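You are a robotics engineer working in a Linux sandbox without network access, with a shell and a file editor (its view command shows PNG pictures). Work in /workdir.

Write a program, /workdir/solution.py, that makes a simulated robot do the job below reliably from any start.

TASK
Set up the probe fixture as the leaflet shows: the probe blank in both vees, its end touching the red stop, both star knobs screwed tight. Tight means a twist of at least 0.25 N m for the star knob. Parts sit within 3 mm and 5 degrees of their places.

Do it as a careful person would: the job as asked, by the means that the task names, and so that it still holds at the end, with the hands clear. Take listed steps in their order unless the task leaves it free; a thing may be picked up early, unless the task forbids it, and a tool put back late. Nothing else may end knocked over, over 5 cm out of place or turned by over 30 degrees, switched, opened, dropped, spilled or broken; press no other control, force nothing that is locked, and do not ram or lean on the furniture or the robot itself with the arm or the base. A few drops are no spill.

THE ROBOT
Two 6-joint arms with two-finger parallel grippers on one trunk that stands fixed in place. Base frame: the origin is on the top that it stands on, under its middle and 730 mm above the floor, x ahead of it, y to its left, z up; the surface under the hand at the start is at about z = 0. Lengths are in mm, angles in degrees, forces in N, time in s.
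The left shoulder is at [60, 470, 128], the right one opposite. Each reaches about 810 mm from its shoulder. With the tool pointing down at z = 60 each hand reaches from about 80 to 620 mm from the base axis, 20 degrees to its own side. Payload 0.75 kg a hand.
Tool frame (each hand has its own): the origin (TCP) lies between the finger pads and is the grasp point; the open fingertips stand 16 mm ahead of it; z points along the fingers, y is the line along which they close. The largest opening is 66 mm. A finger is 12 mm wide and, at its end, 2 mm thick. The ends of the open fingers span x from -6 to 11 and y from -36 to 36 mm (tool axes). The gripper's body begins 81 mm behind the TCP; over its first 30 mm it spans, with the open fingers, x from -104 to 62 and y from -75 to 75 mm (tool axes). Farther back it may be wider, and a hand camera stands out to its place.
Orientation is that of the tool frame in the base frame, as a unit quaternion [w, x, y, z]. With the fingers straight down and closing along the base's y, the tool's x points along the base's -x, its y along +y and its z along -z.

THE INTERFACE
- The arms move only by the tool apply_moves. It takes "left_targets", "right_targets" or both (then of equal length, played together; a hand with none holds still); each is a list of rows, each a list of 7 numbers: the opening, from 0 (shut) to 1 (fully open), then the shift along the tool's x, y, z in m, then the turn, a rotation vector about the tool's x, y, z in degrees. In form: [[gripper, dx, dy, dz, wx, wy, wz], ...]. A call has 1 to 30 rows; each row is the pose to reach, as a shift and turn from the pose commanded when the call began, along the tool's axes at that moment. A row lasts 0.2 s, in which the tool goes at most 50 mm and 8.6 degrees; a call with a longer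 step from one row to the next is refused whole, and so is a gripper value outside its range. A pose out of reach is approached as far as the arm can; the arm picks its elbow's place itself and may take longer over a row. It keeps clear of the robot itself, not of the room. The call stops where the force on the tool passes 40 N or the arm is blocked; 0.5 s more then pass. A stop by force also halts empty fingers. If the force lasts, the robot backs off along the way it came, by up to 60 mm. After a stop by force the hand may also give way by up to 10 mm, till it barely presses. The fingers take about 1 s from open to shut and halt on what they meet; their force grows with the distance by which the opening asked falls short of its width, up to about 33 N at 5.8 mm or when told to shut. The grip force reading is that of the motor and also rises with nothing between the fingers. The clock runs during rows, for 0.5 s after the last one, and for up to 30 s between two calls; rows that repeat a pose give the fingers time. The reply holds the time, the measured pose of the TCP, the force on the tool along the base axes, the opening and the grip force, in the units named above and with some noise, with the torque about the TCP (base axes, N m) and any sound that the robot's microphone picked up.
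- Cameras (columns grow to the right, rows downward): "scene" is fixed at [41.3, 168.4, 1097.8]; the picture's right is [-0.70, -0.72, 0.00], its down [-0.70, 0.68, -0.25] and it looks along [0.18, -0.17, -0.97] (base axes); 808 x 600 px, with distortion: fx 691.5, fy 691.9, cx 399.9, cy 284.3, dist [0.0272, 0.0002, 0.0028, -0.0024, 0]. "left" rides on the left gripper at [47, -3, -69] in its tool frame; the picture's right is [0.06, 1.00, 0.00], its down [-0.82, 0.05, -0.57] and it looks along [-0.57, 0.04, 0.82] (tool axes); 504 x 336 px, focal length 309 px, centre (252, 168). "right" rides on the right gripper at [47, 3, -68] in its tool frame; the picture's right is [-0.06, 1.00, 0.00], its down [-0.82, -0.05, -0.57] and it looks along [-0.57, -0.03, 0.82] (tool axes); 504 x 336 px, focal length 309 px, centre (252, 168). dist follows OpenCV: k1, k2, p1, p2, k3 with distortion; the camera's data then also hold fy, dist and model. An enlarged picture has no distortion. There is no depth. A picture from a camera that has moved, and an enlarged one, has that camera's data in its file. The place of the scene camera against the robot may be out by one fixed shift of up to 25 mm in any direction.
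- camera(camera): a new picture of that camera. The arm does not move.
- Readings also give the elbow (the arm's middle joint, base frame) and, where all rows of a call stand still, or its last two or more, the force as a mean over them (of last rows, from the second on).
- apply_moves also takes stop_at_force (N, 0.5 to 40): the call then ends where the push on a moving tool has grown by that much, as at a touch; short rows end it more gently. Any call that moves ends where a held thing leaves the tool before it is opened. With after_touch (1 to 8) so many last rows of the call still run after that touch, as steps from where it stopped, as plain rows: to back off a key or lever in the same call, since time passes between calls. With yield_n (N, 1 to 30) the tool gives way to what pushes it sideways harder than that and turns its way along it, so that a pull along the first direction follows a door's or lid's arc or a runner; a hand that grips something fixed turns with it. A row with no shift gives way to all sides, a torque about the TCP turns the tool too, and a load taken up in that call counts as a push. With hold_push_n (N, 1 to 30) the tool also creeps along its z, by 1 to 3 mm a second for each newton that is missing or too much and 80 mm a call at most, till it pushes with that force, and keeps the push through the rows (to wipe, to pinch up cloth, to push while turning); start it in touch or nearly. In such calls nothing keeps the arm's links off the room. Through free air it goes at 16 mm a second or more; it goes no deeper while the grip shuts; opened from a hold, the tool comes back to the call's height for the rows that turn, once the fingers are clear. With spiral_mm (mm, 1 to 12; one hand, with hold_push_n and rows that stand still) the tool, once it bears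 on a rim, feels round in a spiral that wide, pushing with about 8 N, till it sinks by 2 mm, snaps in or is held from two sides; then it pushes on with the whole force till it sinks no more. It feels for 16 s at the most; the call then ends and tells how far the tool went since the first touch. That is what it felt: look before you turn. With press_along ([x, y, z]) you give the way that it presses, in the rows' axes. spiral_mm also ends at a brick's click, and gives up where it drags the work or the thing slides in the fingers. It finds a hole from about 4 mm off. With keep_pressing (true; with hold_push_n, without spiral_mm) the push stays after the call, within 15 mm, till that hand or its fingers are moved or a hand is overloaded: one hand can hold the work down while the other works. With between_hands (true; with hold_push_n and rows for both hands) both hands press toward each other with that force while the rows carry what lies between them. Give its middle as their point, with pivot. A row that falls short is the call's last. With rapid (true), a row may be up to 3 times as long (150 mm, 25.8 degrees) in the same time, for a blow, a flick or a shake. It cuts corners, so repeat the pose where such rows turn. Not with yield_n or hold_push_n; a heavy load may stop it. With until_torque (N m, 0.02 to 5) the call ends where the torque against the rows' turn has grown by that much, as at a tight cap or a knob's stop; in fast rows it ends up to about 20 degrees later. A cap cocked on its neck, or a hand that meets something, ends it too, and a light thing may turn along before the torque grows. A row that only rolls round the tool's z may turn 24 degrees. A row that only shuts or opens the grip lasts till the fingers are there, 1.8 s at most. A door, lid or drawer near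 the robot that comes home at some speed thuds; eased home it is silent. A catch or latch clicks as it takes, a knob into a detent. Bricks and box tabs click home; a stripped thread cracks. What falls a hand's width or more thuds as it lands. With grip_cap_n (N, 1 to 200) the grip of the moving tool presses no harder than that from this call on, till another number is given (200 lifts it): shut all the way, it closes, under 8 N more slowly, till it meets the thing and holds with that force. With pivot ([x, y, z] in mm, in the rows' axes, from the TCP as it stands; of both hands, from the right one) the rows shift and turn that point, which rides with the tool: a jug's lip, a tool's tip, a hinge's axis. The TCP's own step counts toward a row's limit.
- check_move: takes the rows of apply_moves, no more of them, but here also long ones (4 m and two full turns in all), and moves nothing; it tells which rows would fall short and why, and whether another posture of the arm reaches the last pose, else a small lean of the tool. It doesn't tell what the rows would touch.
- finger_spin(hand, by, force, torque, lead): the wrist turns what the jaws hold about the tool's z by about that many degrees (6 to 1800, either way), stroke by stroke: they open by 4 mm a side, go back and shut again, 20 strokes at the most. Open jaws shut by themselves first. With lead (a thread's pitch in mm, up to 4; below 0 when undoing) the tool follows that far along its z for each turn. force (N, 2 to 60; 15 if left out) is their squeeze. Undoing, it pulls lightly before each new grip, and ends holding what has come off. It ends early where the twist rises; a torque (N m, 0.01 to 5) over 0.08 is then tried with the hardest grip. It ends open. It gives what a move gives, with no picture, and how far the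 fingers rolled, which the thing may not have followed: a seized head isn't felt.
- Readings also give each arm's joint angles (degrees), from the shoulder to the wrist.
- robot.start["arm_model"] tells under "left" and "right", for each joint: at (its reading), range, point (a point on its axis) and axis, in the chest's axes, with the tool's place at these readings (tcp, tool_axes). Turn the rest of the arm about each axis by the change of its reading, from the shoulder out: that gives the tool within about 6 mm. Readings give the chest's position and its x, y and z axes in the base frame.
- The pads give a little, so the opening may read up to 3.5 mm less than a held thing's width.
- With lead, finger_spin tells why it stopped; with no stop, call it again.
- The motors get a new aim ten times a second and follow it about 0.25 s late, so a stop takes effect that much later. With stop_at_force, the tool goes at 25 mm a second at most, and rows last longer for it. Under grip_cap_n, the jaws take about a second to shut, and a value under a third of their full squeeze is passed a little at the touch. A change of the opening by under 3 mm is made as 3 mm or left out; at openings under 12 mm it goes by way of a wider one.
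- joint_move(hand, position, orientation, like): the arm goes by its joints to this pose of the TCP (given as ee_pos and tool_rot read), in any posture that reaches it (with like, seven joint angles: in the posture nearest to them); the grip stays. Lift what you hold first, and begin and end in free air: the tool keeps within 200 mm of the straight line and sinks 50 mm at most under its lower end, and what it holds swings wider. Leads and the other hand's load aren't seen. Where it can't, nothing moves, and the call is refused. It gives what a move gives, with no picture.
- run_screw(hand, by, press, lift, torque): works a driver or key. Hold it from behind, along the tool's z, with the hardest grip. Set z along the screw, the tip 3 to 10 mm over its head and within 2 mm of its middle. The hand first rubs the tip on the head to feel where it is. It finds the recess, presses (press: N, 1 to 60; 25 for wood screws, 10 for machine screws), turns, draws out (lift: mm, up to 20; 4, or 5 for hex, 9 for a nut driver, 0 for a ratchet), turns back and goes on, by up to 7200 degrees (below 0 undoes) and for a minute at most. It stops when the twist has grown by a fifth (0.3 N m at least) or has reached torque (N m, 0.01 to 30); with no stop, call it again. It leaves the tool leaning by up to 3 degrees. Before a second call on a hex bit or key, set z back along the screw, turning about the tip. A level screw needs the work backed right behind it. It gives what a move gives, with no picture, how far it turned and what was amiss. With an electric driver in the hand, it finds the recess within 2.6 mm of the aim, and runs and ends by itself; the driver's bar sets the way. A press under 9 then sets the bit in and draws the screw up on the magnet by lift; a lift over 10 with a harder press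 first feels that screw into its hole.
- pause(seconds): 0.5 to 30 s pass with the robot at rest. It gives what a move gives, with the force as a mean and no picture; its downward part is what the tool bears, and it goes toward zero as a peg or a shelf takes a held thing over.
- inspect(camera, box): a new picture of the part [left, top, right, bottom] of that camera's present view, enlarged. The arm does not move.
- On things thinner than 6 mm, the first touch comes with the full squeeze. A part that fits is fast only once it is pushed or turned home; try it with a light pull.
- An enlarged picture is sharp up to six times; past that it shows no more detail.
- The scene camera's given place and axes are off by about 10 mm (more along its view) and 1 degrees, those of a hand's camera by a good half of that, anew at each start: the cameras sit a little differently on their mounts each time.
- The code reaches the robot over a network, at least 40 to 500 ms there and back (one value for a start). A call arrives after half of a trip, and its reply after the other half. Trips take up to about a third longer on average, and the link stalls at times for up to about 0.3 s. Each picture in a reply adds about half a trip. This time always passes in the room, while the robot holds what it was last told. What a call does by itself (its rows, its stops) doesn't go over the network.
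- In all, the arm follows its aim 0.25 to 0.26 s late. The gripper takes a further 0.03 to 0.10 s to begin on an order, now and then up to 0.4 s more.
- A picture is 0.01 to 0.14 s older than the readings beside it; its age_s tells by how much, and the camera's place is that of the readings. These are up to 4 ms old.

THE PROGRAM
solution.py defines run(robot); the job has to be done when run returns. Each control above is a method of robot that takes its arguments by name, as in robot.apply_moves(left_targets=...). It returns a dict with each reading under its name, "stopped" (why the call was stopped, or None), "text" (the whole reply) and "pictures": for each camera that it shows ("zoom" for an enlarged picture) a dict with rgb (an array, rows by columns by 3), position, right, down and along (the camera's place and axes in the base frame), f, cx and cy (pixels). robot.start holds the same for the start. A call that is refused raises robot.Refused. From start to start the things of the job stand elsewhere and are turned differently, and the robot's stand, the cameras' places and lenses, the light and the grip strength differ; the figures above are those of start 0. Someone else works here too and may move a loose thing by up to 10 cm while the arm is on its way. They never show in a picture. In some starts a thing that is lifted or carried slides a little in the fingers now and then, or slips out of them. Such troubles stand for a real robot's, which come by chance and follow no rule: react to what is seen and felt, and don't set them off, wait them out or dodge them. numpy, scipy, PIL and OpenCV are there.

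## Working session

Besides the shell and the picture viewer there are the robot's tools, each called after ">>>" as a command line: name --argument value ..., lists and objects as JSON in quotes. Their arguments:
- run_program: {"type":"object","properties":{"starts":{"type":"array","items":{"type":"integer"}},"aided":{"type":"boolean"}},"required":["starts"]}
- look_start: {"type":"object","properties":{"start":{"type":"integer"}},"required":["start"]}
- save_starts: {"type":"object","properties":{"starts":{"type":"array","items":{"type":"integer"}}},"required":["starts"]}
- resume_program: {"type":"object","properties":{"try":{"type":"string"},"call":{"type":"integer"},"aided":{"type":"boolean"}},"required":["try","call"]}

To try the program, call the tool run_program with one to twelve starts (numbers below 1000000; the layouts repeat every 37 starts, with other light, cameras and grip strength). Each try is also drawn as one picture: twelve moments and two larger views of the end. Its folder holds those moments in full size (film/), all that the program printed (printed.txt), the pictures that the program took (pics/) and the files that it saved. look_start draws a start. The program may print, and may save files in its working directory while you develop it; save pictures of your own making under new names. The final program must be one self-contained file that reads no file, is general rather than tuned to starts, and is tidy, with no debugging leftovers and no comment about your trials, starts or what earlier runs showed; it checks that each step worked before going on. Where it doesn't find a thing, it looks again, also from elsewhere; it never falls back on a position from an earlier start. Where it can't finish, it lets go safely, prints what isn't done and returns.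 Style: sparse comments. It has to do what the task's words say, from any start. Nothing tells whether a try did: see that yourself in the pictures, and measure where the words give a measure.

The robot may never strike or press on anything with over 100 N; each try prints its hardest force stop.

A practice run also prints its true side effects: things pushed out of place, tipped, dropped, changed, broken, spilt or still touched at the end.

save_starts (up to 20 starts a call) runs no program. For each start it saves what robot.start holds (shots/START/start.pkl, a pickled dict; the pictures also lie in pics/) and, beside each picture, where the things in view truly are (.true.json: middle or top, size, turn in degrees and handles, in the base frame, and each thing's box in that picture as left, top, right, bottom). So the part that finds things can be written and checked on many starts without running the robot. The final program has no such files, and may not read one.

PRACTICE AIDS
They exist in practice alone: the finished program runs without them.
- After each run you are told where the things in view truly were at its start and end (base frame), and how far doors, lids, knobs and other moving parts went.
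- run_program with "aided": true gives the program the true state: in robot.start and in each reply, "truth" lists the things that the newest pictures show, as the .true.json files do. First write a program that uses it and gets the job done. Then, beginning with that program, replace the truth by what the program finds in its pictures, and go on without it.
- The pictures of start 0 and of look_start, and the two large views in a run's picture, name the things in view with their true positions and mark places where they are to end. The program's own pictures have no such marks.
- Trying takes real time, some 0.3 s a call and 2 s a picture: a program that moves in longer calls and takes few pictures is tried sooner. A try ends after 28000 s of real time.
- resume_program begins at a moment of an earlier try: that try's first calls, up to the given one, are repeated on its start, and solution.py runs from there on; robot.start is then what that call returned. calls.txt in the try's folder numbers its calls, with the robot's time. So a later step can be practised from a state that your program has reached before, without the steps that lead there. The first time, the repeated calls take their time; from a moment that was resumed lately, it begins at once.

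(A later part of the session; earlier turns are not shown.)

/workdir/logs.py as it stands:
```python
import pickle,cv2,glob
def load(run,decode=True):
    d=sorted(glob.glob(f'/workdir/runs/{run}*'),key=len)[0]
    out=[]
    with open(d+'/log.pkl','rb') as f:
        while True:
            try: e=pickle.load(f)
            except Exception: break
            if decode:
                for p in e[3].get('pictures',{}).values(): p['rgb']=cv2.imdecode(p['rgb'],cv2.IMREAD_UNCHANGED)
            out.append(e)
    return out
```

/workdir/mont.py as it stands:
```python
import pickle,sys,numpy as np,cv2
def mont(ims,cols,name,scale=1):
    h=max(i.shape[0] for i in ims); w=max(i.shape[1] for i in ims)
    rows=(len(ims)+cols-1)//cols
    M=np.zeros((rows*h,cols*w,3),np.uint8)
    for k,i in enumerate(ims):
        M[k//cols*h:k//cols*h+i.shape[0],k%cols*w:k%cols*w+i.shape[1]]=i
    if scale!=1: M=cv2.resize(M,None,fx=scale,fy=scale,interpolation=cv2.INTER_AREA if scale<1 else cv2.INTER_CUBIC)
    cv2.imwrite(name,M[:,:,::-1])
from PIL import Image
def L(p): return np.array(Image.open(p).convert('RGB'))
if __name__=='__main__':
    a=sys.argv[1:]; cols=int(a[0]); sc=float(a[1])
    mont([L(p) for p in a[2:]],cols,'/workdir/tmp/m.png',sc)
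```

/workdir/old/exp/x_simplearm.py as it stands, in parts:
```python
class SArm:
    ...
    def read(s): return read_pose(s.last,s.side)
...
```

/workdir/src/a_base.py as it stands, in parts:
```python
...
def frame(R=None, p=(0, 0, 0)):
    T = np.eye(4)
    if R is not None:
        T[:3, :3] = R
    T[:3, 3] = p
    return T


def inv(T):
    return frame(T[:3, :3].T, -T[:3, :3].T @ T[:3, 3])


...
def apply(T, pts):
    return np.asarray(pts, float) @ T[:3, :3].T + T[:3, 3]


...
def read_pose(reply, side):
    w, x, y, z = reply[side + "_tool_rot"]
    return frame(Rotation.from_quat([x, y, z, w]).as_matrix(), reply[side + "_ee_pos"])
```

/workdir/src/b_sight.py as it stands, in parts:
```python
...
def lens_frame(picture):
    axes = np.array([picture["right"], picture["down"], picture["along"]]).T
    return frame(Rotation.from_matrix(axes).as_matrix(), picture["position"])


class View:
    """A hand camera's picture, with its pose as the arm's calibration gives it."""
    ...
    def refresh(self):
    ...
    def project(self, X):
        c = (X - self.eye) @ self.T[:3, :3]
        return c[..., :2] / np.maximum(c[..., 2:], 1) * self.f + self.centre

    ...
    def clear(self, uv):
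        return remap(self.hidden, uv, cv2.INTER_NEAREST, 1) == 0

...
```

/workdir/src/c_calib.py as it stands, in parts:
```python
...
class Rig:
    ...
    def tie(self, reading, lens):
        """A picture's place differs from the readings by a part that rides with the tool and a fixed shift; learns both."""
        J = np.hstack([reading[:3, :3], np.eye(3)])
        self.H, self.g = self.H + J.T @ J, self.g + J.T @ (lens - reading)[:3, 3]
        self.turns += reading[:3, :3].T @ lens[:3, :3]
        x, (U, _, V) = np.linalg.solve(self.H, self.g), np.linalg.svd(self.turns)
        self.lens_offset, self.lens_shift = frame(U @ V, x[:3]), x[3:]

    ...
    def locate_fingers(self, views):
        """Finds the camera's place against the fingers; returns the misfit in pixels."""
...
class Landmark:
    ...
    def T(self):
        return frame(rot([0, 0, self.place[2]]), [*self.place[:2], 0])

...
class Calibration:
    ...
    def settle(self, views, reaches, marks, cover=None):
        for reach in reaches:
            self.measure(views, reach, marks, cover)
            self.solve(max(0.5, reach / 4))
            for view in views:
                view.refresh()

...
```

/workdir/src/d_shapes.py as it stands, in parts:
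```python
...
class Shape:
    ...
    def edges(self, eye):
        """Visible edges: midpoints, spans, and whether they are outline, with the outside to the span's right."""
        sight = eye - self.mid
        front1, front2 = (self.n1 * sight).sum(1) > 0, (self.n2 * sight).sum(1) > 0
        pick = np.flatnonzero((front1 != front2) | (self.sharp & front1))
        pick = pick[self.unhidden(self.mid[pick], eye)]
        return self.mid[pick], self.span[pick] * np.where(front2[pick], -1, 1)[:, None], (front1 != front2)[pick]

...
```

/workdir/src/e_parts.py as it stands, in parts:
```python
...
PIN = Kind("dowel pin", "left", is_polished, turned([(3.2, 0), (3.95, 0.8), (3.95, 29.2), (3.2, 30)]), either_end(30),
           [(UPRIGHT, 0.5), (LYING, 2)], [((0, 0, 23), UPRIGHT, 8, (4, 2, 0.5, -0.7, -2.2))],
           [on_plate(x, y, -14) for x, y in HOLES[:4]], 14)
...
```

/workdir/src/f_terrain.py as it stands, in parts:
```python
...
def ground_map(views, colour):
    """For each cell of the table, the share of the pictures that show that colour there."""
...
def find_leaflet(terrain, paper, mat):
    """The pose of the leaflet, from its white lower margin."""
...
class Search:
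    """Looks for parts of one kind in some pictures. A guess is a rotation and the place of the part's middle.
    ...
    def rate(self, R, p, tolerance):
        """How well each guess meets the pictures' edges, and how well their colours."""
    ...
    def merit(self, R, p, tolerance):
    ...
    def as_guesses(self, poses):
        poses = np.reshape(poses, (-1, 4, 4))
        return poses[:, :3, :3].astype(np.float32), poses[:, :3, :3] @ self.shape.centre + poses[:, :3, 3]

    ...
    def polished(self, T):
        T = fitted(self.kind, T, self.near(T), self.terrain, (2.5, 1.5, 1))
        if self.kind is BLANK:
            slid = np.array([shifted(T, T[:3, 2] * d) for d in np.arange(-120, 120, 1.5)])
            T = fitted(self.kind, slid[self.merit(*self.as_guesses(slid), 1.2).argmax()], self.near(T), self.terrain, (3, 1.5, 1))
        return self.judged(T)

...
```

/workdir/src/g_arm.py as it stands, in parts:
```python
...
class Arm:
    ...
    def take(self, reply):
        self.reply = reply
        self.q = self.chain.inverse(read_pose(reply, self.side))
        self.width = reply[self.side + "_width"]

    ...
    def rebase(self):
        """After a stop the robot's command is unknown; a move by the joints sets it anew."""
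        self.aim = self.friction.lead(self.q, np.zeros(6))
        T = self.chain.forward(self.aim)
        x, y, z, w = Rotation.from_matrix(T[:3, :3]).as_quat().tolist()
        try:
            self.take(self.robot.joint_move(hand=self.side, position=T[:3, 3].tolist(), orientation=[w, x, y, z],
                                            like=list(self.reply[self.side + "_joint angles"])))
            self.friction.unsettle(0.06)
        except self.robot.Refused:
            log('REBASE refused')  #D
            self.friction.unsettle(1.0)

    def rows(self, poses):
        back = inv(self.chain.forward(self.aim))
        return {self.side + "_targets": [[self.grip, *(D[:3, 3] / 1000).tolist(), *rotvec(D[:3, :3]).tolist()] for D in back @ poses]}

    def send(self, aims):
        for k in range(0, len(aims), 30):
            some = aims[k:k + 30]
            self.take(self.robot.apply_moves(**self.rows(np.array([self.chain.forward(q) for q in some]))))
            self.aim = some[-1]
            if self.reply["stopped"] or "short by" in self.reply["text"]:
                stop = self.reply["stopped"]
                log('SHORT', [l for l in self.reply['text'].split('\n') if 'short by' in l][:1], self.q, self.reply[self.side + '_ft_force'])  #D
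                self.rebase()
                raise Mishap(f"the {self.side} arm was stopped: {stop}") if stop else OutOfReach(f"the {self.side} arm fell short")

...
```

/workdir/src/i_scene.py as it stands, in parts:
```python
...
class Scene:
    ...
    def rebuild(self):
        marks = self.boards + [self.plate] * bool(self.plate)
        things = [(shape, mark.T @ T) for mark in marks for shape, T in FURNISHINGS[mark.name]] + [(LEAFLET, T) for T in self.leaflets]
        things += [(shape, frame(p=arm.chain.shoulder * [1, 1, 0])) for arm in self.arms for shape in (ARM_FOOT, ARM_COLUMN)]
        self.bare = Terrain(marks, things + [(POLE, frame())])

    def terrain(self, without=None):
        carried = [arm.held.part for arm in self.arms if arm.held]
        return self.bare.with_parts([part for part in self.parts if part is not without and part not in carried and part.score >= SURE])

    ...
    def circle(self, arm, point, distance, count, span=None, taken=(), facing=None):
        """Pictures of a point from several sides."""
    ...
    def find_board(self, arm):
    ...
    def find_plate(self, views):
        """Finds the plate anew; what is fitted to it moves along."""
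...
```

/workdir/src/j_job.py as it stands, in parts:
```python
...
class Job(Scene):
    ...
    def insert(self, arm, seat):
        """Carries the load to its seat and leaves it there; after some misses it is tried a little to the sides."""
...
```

```bash
cd /workdir && cat det2.py fits.py; cat src/d_shapes.py; for s in 14 28 30; do echo == $s; grep -E "spot dowel|plan dowel" runs/017_start$s/log.txt | cut -c1-330; done
```

```text
"""survey + close-up detection on the 007 dataset"""
import sys,types,pickle
from shots import shots
from mont import mont
exec(open('/workdir/solution.py').read())
exec(open('/workdir/fits.py').read().split("def draw")[1].split("if __name__")[0].join(['def draw','']))
TR=pickle.load(open('/workdir/tmp/truth37.pkl','rb'))
def scene_for(st):
    start,sh,truth=shots('007_start%d'%st if st>4 or st==0 else '007_start%d'%st)
    S=Job(types.SimpleNamespace(start=start)); arms={a.side:a for a in S.arms}
    def V(s):
        v=View(arms[s['side']].rig,s['p'],s['read'][s['side']+'_width']); v.raw=s['p']['rgb']; return v
    sweeps={}
    for side,arm in arms.items():
        views=[V(s) for s in sh if s['side']==side and s['tag'] in('survey','plate')]
        S.sweep=lambda a,sc=0:views
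        sweeps[side]=S.find_board(arm)
    views=sweeps['left']+sweeps['right']; assert S.find_plate(views)
    S.calibration.settle(views,(3,2),S.boards+[S.plate]); S.mat=ground_map(views,is_mat)
    S.leaflets=[find_leaflet(S.bare,ground_map(views,is_paper),S.mat)]; S.rebuild()
    for side,arm in arms.items():
        f=[V(s) for s in sh if s['side']==side and s['tag']=='finger']; log('fingers',arm.rig.locate_fingers(f[:5]))
    for v in views: v.refresh()
    G=S.plate.T@inv(frame(rot([0,0,TR[st][0]['yaw']]),[*TR[st][0]['centre'][:2],0]))
    return S,sweeps,sh,V,G
def tg(st,G,part):
    d=[(np.linalg.norm(apply(G,t['centre'])-part.centre),t['tilt']) for t in TR[st] if part.kind.name.split()[-1] in t['name']]
    return min(d or [(999,0)])
if __name__=='__main__':
  for st in map(int,sys.argv[1:]):
    msgs=[]; log=lambda *a: msgs.append(a)
    S,sweeps,sh,V,G=scene_for(st); t0=time.process_time()
    out='%d %s'%(st,' '.join('%.2f'%m[-1] for m in msgs))
    X=S.bare.grid()
    for kind in EASIEST_FIRST:
        half=(X[...,1]*(1 if kind.side=='left' else -1)>30)&(S.mat<0.85)&(S.bare.floor<PLATE_TOP)
        S.spot(kind,sweeps[kind.side],X[half],len(kind.seats))
        out+=' | '+kind.name.split()[-1]+''.join(' %d'%(100*p.score)+('' if tg(st,G,p)[0]<6 else '?')+('' if p.T[2,2]>.99 or kind is BLANK or kind is PIN and p.T[2,2]<-.99 else '@%d'%angle_between(p.T[:3,2],UP)) for p in S.parts if p.kind is kind)
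    print(out,'%.0fs'%(time.process_time()-t0),flush=True)
  import resource; print('MB',resource.getrusage(0).ru_maxrss/1024)
"""offline access to the dumped fits"""
import pickle,glob,zlib,types,sys
from logs import load
from mont import mont
exec(open('/workdir/solution.py').read())
KINDS={k.name:k for k in STEPS}
def records(run):
    d=sorted(glob.glob(f'/workdir/runs/{run}*'),key=len)[0]; L=load(run,False)
    pics={n:list(r['pictures'].values())[0] for n,name,kw,r in L if name in('inspect','camera')}
    recs=[kw|dict(n=n) for n,name,kw,r in L if name=='note:fit' and 'views' in kw]
    if not recs:
        with open(d+'/fits.pkl','rb') as f:
            while True:
                try: recs.append(pickle.load(f))
                except EOFError: break
    for r in recs: r['pics']=pics; r['run']=run
    return recs
def opened(r):
    views=[]
    for v in r['views']:
        p=r['pics'][v['n']]; rgb=cv2.imdecode(p['rgb'],-1)
        rig=types.SimpleNamespace(mat=v['mat'],given_mount=np.eye(4),chain=types.SimpleNamespace(inverse=lambda T:None))
        keep=View.refresh; View.refresh=lambda s:None
        x=View(rig,dict(p,rgb=rgb),0); View.refresh=keep
        x.set_pose(v['T']); x.hidden=np.unpackbits(np.frombuffer(zlib.decompress(v['hidden']),np.uint8) if isinstance(v['hidden'],bytes) else v['hidden']).reshape(336,504); x.raw=rgb; x.n=v['n']; views.append(x)
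    t=Terrain.__new__(Terrain); t.grown={}; t.fixed=[]
    t.height,t.floor=(np.frombuffer(zlib.decompress(r[k]),np.float32).reshape(Terrain.SIZE).copy() for k in('height','floor'))
    return KINDS[r['kind']],views,t
def draw(view,shape,T,text='',col=(0,255,255),im=None):
    im=np.ascontiguousarray(view.raw[...,:3]).copy() if im is None else im
    if shape is not None:
        X,span,_=shape.edges(apply(inv(T),view.eye))
        for u in view.project(apply(T,X)): cv2.circle(im,tuple(np.round(u*16).astype(int).tolist()),14,col,-1,16,4)
    return cv2.putText(im,text,(4,16),0,.55,(255,255,0),1)
if __name__=='__main__':
    a=sys.argv[1:]; sc=.85; cols=3
    while a[0].startswith('--'):
        k,v=a.pop(0)[2:].split('='); sc,cols=(float(v),cols) if k=='s' else (sc,int(v))
    ims=[]
    for item in a:
        if '_' in item: R=records(item); continue
        n=int(item)
        if n<0: ims.append(cv2.putText(cv2.imdecode(R[0]['pics'][-n]['rgb'],-1)[...,:3].copy(),str(-n),(4,16),0,.55,(255,255,0),1))
        for r in R:
            if r['n']==n:
                kind,views,t=opened(r)
                ims+=[draw(v,kind.shape,r['T'],'%s %d/%d'%(r['run'][9:],v.n,n)) for v in (views[-1:] if r['where']=='reach_for' else views)]
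    mont(ims,cols,'/workdir/tmp/m.png',sc)


def sphere_points(n):
    z, a = 1 - (2 * np.arange(n) + 1) / n, np.arange(n) * np.pi * (3 - 5 ** 0.5)
    return np.column_stack([np.sqrt(1 - z * z) * np.cos(a), np.sqrt(1 - z * z) * np.sin(a), z]).astype(np.float32)


SIDES = sphere_points(160)


def evenly(weights, count):
    """Indices drawn at even steps through the weights."""
    total = weights.cumsum()
    return np.searchsorted(total, (np.arange(count) + 0.5) / count * total[-1])


def densify(points, spacing):
    """Rows of points with more put in between, so that no step is longer than the spacing."""
    out = [points[:1]]
        n = int(np.ceil(np.linalg.norm(b - a, axis=-1).max() / spacing))
        out.append(np.linspace(a, b, n + 1)[1:])
    return np.concatenate(out)


class Shape:
    """A solid lofted through closed loops of points; marks are circles (centre, radius) on its top or, at height 0, underneath."""

    def __init__(self, loops, depth, marks=(), creased=True):
        self.depth = depth
        P = densify(loops, 3.0)
        Q = np.roll(P, -1, 1)
        area = np.cross(Q[:-1] - P[1:], Q[1:] - P[:-1]) / 2
        normal = area / (np.linalg.norm(area, axis=-1, keepdims=True) + 1e-9)
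        self.skin = ((P[:-1] + P[1:] + Q[:-1] + Q[1:]) / 4).reshape(-1, 3)
        self.area = area.reshape(-1, 3)
        self.corners = np.unique(loops.reshape(-1, 3).round(3), axis=0)
        self.centre = (self.corners.min(0) + self.corners.max(0)) / 2
        self.radius = np.linalg.norm(self.corners - self.centre, axis=1).max()
        self.extremes = np.unique(self.corners[(self.corners @ SIDES[::3].T).argmax(0)], axis=0) - self.centre
        groups = [(P[1:-1], Q[1:-1], normal[:-1], normal[1:]), (P[1:], P[:-1], np.roll(normal, 1, 1), normal)]
        a, b, n1, n2 = (np.concatenate([g[k].reshape(-1, 3) for g in groups]) for k in range(4))
        bend = (n1 * n2).sum(1)
        real = (bend < 0.9999) & (np.linalg.norm(b - a, axis=1) > 0.05)
        pieces = [((a + b)[real] / 2, (b - a)[real], n1[real], n2[real], (bend[real] < 0.87) & creased)]
        for centre, radius in marks:
            (X, t), out = circle(centre, radius, 20), np.tile(UP if centre[2] else -UP, (20, 1))
            pieces.append((X, t * radius * np.pi / 10, out, out, np.ones(20, bool)))
        self.mid, self.span, self.n1, self.n2, self.sharp = joined(pieces)

    def unhidden(self, X, eye):
        way = (eye - X) / np.linalg.norm(eye - X, axis=1, keepdims=True)
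        steps = np.array([1, 2, 3.5, 5.5, 8, 11, 15, 20, 26, 33])[:, None, None]
        return self.depth(X + steps * way).max(0) < 0.1

    def edges(self, eye):
        """Visible edges: midpoints, spans, and whether they are outline, with the outside to the span's right."""
        sight = eye - self.mid
        front1, front2 = (self.n1 * sight).sum(1) > 0, (self.n2 * sight).sum(1) > 0
        pick = np.flatnonzero((front1 != front2) | (self.sharp & front1))
        pick = pick[self.unhidden(self.mid[pick], eye)]
        return self.mid[pick], self.span[pick] * np.where(front2[pick], -1, 1)[:, None], (front1 != front2)[pick]

    def crowns(self):
        """For each side that may be up: points on the faces that look that way."""
        size = np.linalg.norm(self.area, axis=1)
        return np.array([self.skin[evenly(np.maximum(self.area @ side - 0.6 * size, 0) + 1e-6 * size, 13)] for side in SIDES], np.float32)

    def sketches(self):
        """For each side it may be seen from: edge points, then as many points just along those edges."""
        rows = []
        for side in SIDES:
            X, span, _ = self.edges(self.centre + 250 * side)
            some = evenly(np.linalg.norm(np.cross(span, side), axis=1), 31 if self.radius < 60 else 93)
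            rows.append(np.vstack([X[some], X[some] + 0.1 * span[some]]))
        return np.array(rows, np.float32)


def turned(profile, rings=(), lobes=0):
    """Solid of revolution from rows of radius, height and depth of the lobes' hollows."""
    rows = np.array([(*row, 0)[:3] for row in [(0, profile[0][1]), *profile, (0, profile[-1][1])]], float)
    a = np.linspace(0, 2 * np.pi, 8 * lobes or max(28, 2 * int(rows[:, 0].max())), endpoint=False)
    r = rows[:, :1] - rows[:, 2:] * (1 - np.cos(lobes * a)) / 2
    heights = rows[:, 1] + np.arange(len(rows)) * 1e-4

    def depth(X):
        x, y, z = np.moveaxis(X, -1, 0)
        wall = np.interp(z, heights, rows[:, 0])
        if lobes:
            wall = wall - np.interp(z, heights, rows[:, 2]) * (1 - np.cos(lobes * np.arctan2(y, x))) / 2
        return np.minimum(wall - np.hypot(x, y), np.minimum(z - heights[0], heights[-1] - z))

    loops = np.stack([r * np.cos(a), r * np.sin(a), rows[:, 1:2] + 0 * a], -1)
    return Shape(loops, depth, [(UP * z, radius) for radius, z in rings], not lobes)


def block(width, profile, holes=()):
    """A bar along y whose top follows rows of y and height."""
    ys, tops = np.array(profile, float).T
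    counts = np.ceil(np.array([tops.max(), width] * 2) / 3).astype(int)
    square = np.array([(-1, -1), (-1, 1), (1, 1), (1, -1), (-1, -1)], float)
    u, v = np.concatenate([np.linspace(a, b, n, endpoint=False) for a, b, n in zip(square, square[1:], counts)]).T
    stations = [(ys[0], tops[0], 0), *((y, top, 1) for y, top in profile), (ys[-1], tops[-1], 0)]
    loops = np.array([np.column_stack([u * size * width / 2, y + 0 * u, (1 + v * size) * top / 2]) for y, top, size in stations])

    def depth(X):
        x, y, z = np.moveaxis(X, -1, 0)
        return np.minimum.reduce([width / 2 - np.abs(x), y - ys[0], ys[-1] - y, z, np.interp(y, ys, tops) - z])

    return Shape(loops, depth, [(np.array([0, y, z]), radius) for y, radius in holes for z in (0, np.interp(y, ys, tops))])


def match_edges(shape, T, view, reach, cover=None):
    """For each visible edge: how it moves with the pose, how far off (mm) the picture has it, its strength and its length."""
    X, span, _ = shape.edges(apply(inv(T), view.eye))
    X, span, centre = apply(T, X), span @ T[:3, :3].T, apply(T, shape.centre)
    uv, normal = view.normals(X, span)
    keep = view.clear(uv) & (True if cover is None else ~cover(view.eye, X))
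    if keep.sum() < 4:
        return np.zeros((0, 6)), *np.zeros((3, 0))
    X, span, uv, normal = X[keep], span[keep], uv[keep], normal[keep]
    scale = view.scale(X.mean(0))
    offset, strength = view.find_edges(uv, normal, max(1.5, reach * scale))
    length = np.linalg.norm(np.cross(span, unit(X.mean(0) - view.eye)), axis=1)
    return view.slopes(X, normal, centre) / scale, offset / scale, strength, length


def information(*spreads):
    return np.diag(np.array(spreads, float) ** -2)


def fit_pose(shape, T, views, reaches, prior, cover=None):
    """Pulls a pose onto the pictures' edges; prior is the information matrix that holds it where it was."""
    moved = np.zeros(6)
    for reach in reaches:
        H, g = prior.copy(), -prior @ moved
        centre = apply(T, shape.centre)
        for view in views:
            J, r, strength, length = match_edges(shape, T, view, reach, cover)
            noise = max(reach / 3, 0.4 / view.scale(centre), 0.12)
            w = length * ramp(strength, 0.04, 0.25) * pull(r, noise) * 0.2 / noise ** 2
            H += J.T @ (J * w[:, None])
            g += J.T @ (w * r)
        d = np.linalg.solve(H, g)
        T, moved = nudged(T, d, centre), moved + d
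    return T


def support(shape, T, views, cover=None):
    """The share of the edges in sight that the pictures bear out, and the length of those edges."""
    met, total = 0.0, 8.0
    for view in views:
        _, r, strength, length = match_edges(shape, T, view, 0.8, cover)
        tolerance = max(0.45, 1 / view.scale(apply(T, shape.centre)))
        met += length @ (ramp(strength, 0.03, 0.14) * np.exp(-(r / tolerance) ** 2))
        total += length.sum()
    return met / total, total
== 14
100|163 spot dowel pin [243. 187.  15.] t0 s0.65 T1; [290. 290.  24.] t0 s0.64 T2; [284. 389.  24.] t0 s0.50 T2; [184. 432.   4.] t90 s0.41 T4; [213. 335.  13.] t90 s0.24 T91; [213. 348.  13.] t90 s0.23 T84;
104|200 plan dowel pin left cost 0.9 tilts 20 20  [385.2  -69.28   8.  ]
138|246 plan dowel pin left cost 1.7 tilts 20 20  [352.79 -59.01   8.  ]
170|291 plan dowel pin left cost 0.1 tilts 0 0  [415.45  26.     8.  ]
247|425 spot dowel pin [184. 435.   4.] t90 s0.47 T2; [341. 308.  31.] t74 s0.19 T52;
254|450 plan dowel pin left cost 14.2 tilts 40 50 relay [181.  61.   0.]
277|491 plan dowel pin left cost 0.0 tilts 0 0  [383.05  36.27   8.  ]
== 28
100|165 spot dowel pin [211. 357.  24.] t0 s0.72 T1; [294. 161.  24.] t0 s0.65 T0; [273. 209.  24.] t0 s0.59 T1; [199. 265.  13.] t90 s0.23 T94; [199. 249.  13.] t90 s0.23 T85; [198. 287.  13.] t90 s0.20 T73;
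106|206 plan dowel pin left cost 0.8 tilts 20 20  [174.8   12.96   8.  ]
143|258 plan dowel pin left cost 0.0 tilts 0 0  [207.02  23.85   8.  ]
174|302 plan dowel pin left cost 0.2 tilts 0 0  [206.97 -81.81   8.  ]
257|439 spot dowel pin [112. 353.  15.] t0 s0.64 T1; [203. 464.   4.] t90 s0.33 T109; [359. 165.  33.] t69 s0.26 T65;
261|455 plan dowel pin left cost 3.7 tilts 39 40  [239.19 -70.93   8.  ]
== 30
100|175 spot dowel pin [285. 308.  24.] t0 s0.72 T1; [243. 467.  24.] t0 s0.69 T2; [281. 413.  24.] t0 s0.66 T2; [503. 312.  24.] t64 s0.25 T217; [198. 348.  13.] t90 s0.22 T53; [310. 263.  32.] t73 s0.19 T51;
104|212 plan dowel pin left cost 0.0 tilts 0 0  [232.04 115.23   8.  ]
134|259 plan dowel pin left cost 0.2 tilts 10 10  [231.63 149.24   8.  ]
164|305 plan dowel pin left cost 0.1 tilts 0 0  [332.03 116.48   8.  ]
239|441 spot dowel pin [512. 372.   7.] t90 s0.40 T234; [511. 357.   7.] t90 s0.36 T231; [520. 355.  13.] t107 s0.33 T238;
290|539 spot dowel pin [ 242. -357.   28.] t48 s0.27 T472; [ 197. -234.   13.] t90 s0.19 T351; [ 196. -277.   11.] t89 s0.18 T394;
342|645 spot dowel pin [247. 341.  24.] t0 s0.46 T1; [520. 356.  11.] t65 s0.35 T238; [511. 355.   2.] t93 s0.33 T231;
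346|659 plan dowel pin left cost 0.2 tilts 10 10  [331.63 150.46   8.  ]
```

```bash
cd /workdir && cat > tmp/sv.py <<'E'
"""replays the survey (without spotting) of a run with the present code; gives job and sweeps"""
import sys,os; sys.path.insert(0,'/workdir')
from fits import *
log=lambda *a:None
def dec(r):
    r=dict(r); r['pictures']={c:dict(p,rgb=cv2.imdecode(p['rgb'],-1)) for c,p in r['pictures'].items()}; return r
def surveyed(run):
    """pictures are taken from the log in order, whatever the moves"""
    L=[e for e in load(run,False) if not e[1].startswith('note')]
    d=sorted(glob.glob(f'/workdir/runs/{run}*'),key=len)[0]
    marks=[int(l.split('|')[0]) for l in open(d+'/log.txt') if ' board ' in l or ' fingers ' in l]
    S=Job(types.SimpleNamespace(start=dec(L[0][3]))); sweeps={}; arms={a.side:a for a in S.arms}
    def views(a,b):
        out=[]
        for k,e in enumerate(L):
            if a<e[0]<=b and e[1] in('camera','inspect'):
                arm=arms[e[2]['camera']]; arm.take(next(x[3] for x in L[k::-1] if x[1] in('apply_moves','joint_move') and (arm.side+'_targets' in x[2] or x[2].get('hand')==arm.side)))
                p=list(dec(e[3])['pictures'].values())[0]; arm.rig.tie(read_pose(arm.reply,arm.side),lens_frame(p))
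                v=View(arm.rig,p,arm.width); v.raw=p['rgb']; v.n=e[0]; out.append(v)
        return out
    for arm,a,b in((S.arms[0],0,marks[0]),(S.arms[1],marks[0],marks[1])):
        vs=views(a,b); S.sweep=lambda a,sc=0:vs; sweeps[arm.side]=S.find_board(arm)
    del S.sweep
    vs=sweeps['left']+sweeps['right']; assert S.find_plate(vs)
    S.calibration.settle(vs,(3,2),S.boards+[S.plate]); S.mat=ground_map(vs,is_mat)
    S.leaflets=[find_leaflet(S.bare,ground_map(vs,is_paper),S.mat)]; S.rebuild()
    for arm,a,b in((S.arms[1],marks[1],marks[2]),(S.arms[0],marks[2],marks[3])):
        f=views(a,b); S.calibration.settle(f[:3],(4,2),S.boards+[S.plate],S.terrain().hides); arm.rig.locate_fingers(f[2:6])
    for v in vs: v.refresh()
    return S,sweeps,views,L
def crops(views,X,half=28,zoom=4,shape=None,T=None):
    ims=[]
    for v in views:
        uv=v.project(np.array(X,float))
        if (np.array(X)-v.eye)@v.T[:3,2]>20 and v.clear(uv[None])[0]:
            M=np.array([[zoom,0,(half-uv[0])*zoom],[0,zoom,(half-uv[1])*zoom]])
            im=cv2.warpAffine(np.ascontiguousarray(v.raw[...,:3]),M,(2*half*zoom,)*2,flags=cv2.INTER_CUBIC)
            if shape is not None:
                for u in v.project(apply(T,shape.edges(apply(inv(T),v.eye))[0]))@M[:,:2].T+M[:,2]: cv2.circle(im,tuple(np.round(u*16).astype(int).tolist()),12,(0,255,255),-1,16,4)
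            ims.append(cv2.putText(im,'%d d%.0f'%(v.n,np.linalg.norm(v.eye-X)),(2,12),0,.4,(255,255,0),1))
    return ims
E
cat > tmp/p1.py <<'E'
exec(open('/workdir/tmp/sv.py').read())
ims=[]
for run,X in(('017_start30',(247,341,30)),('017_start32',(249,240,30)),('017_start32',(89,364,20)),('017_start28',(112,353,20))):
    S,sw,views,L=surveyed(run)
    c=crops(sw['left'],X,25,3); print(run,len(c),len(sw['left'])); ims+=c[:10]+[np.zeros((150,150,3),np.uint8)]*(10-len(c[:10]))
    s=Search(PIN,sw['left'],S.terrain(),.35); T=frame(p=[*X[:2],X[2]-21 if X[2]>25 else 0]); p=s.polished(T); print(p.centre,p.score,s.rate(*s.as_guesses(p.T),1),s.merit(*s.as_guesses(p.T),4))
mont(ims,10,'/workdir/tmp/m.png')
E
export OMP_NUM_THREADS=1; time python tmp/p1.py
```

```text
board [318.78 372.7    1.09] 0.9483726150392817
board [ 319.96 -257.95   -0.31] 0.8716861081654295
plate [281.41 157.65 360.7 ] 0.9233289646133683
017_start30 5 17
[247.47 340.62  23.63] 0.42564712278562017 (array([0.52], dtype=float32), array([0.29], dtype=float32)) [0.92]
board [325.15 275.97   1.59] 0.8784227820372399
board [ 317.98 -367.92    0.18] 0.9002145922746781
plate [250.66 -27.56 483.58] 0.9607703281027105
017_start32 6 17
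[248.7  239.62  23.81] 0.4051818441960292 (array([0.5], dtype=float32), array([0.27], dtype=float32)) [0.88]
board [325.15 275.97   1.59] 0.8784227820372399
board [ 317.98 -367.92    0.18] 0.9002145922746781
plate [250.66 -27.56 483.58] 0.9607703281027105
017_start32 3 17
[ 88.58 364.49  14.82] 0.45645957017563676 (array([0.45], dtype=float32), array([0.37], dtype=float32)) [0.84]
board [318.02 260.81  -0.64] 0.9300202839756593
board [ 316.18 -352.09    0.51] 0.8428899082568807
plate [230.63 -20.76 648.71] 0.9484721390053924
017_start28 5 17
[112.06 353.07  14.97] 0.6518813048255149 (array([0.67], dtype=float32), array([0.47], dtype=float32)) [1.08]
real	1m5.922s
user	1m3.416s
sys	0m2.713s
```

View /workdir/tmp/m.png

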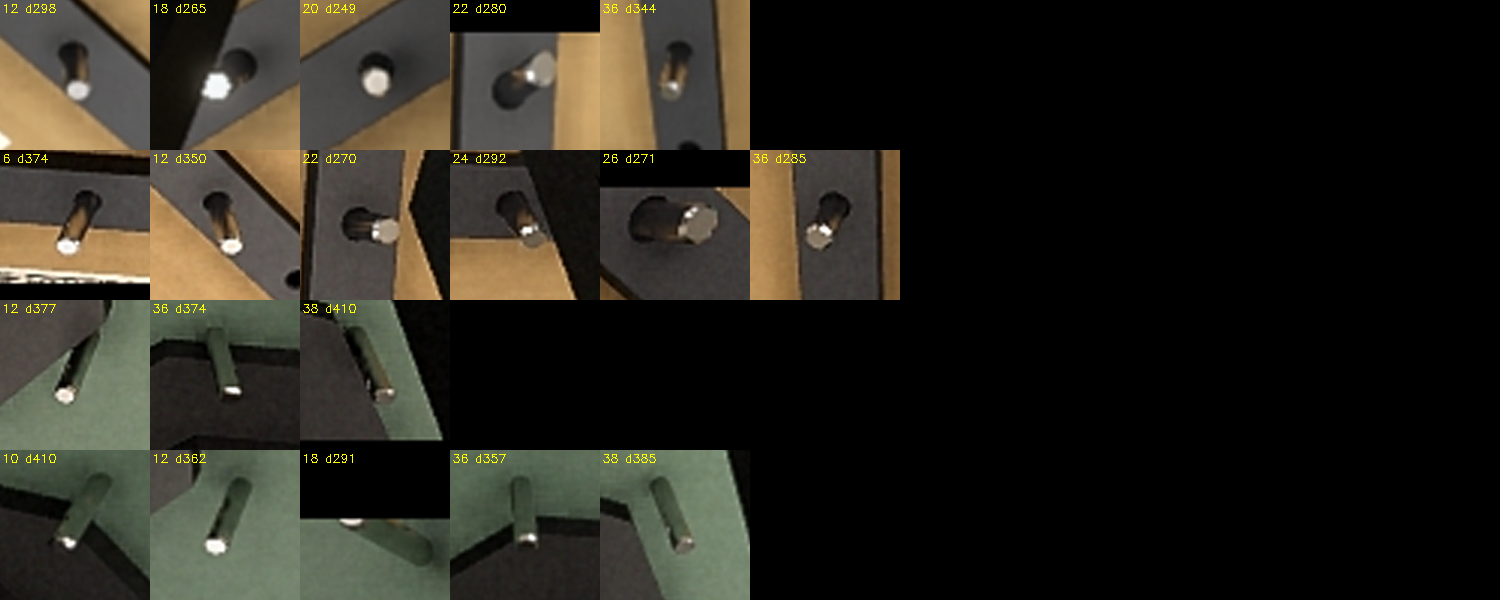

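```bash
cd /workdir && export OMP_NUM_THREADS=1; python fits.py --s=.75 --c=4 017_start36 406 322 017_start34 604 535 017_start14 202 | tail -3; grep -E "spot vee|plan vee" runs/017_start36/log.txt | cut -c1-250;  grep -E "spot strap|plan strap" runs/017_start34/log.txt | cut -c1-250
```

```text
100|176 spot vee block [355. 408.  20.] t0 s0.81 T3; [350. 431.  17.] t8 s0.27 T25; [503. 253.  11.] t180 s0.23 T7; [355. 416.  38.] t64 s0.18 T19;
238|409 plan vee block left cost 0.0 tilts 0 0  [298.68  62.04  22.  ]
310|533 spot vee block [506. 253.  13.] t12 s0.28 T4; [490. 246.  23.] t90 s0.19 T19; [293.  61.  71.] t97 s0.16 T5;
361|634 spot vee block [295.  41.  74.] t97 s0.25 T19;
400|711 spot vee block [505. 253.  17.] t35 s0.70 T2; [488. 247.  22.] t99 s0.20 T20;
406|732 plan vee block left cost 5.5 tilts 36 10  [398.34  53.96  22.  ]
100|189 spot strap clamp [ 332. -165.   14.] t0 s0.82 T1; [ 223. -234.    5.] t175 s0.43 T6;
502|933 plan strap clamp right cost 0.1 tilts 0 0  [379.17 -21.24  45.3 ]
546|1014 spot strap clamp [ 223. -234.    4.] t175 s0.43 T7;
563|1055 spot strap clamp [ 223. -233.    4.] t176 s0.38 T7;
600|1128 spot strap clamp [ 223. -233.   11.] t36 s0.50 T2;
606|1150 plan strap clamp right cost 24.4 tilts 37 0 relay [ 121. -189.   11.]
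630|1199 plan strap clamp right cost 0.0 tilts 0 0  [279.32 -15.71  45.3 ]
```

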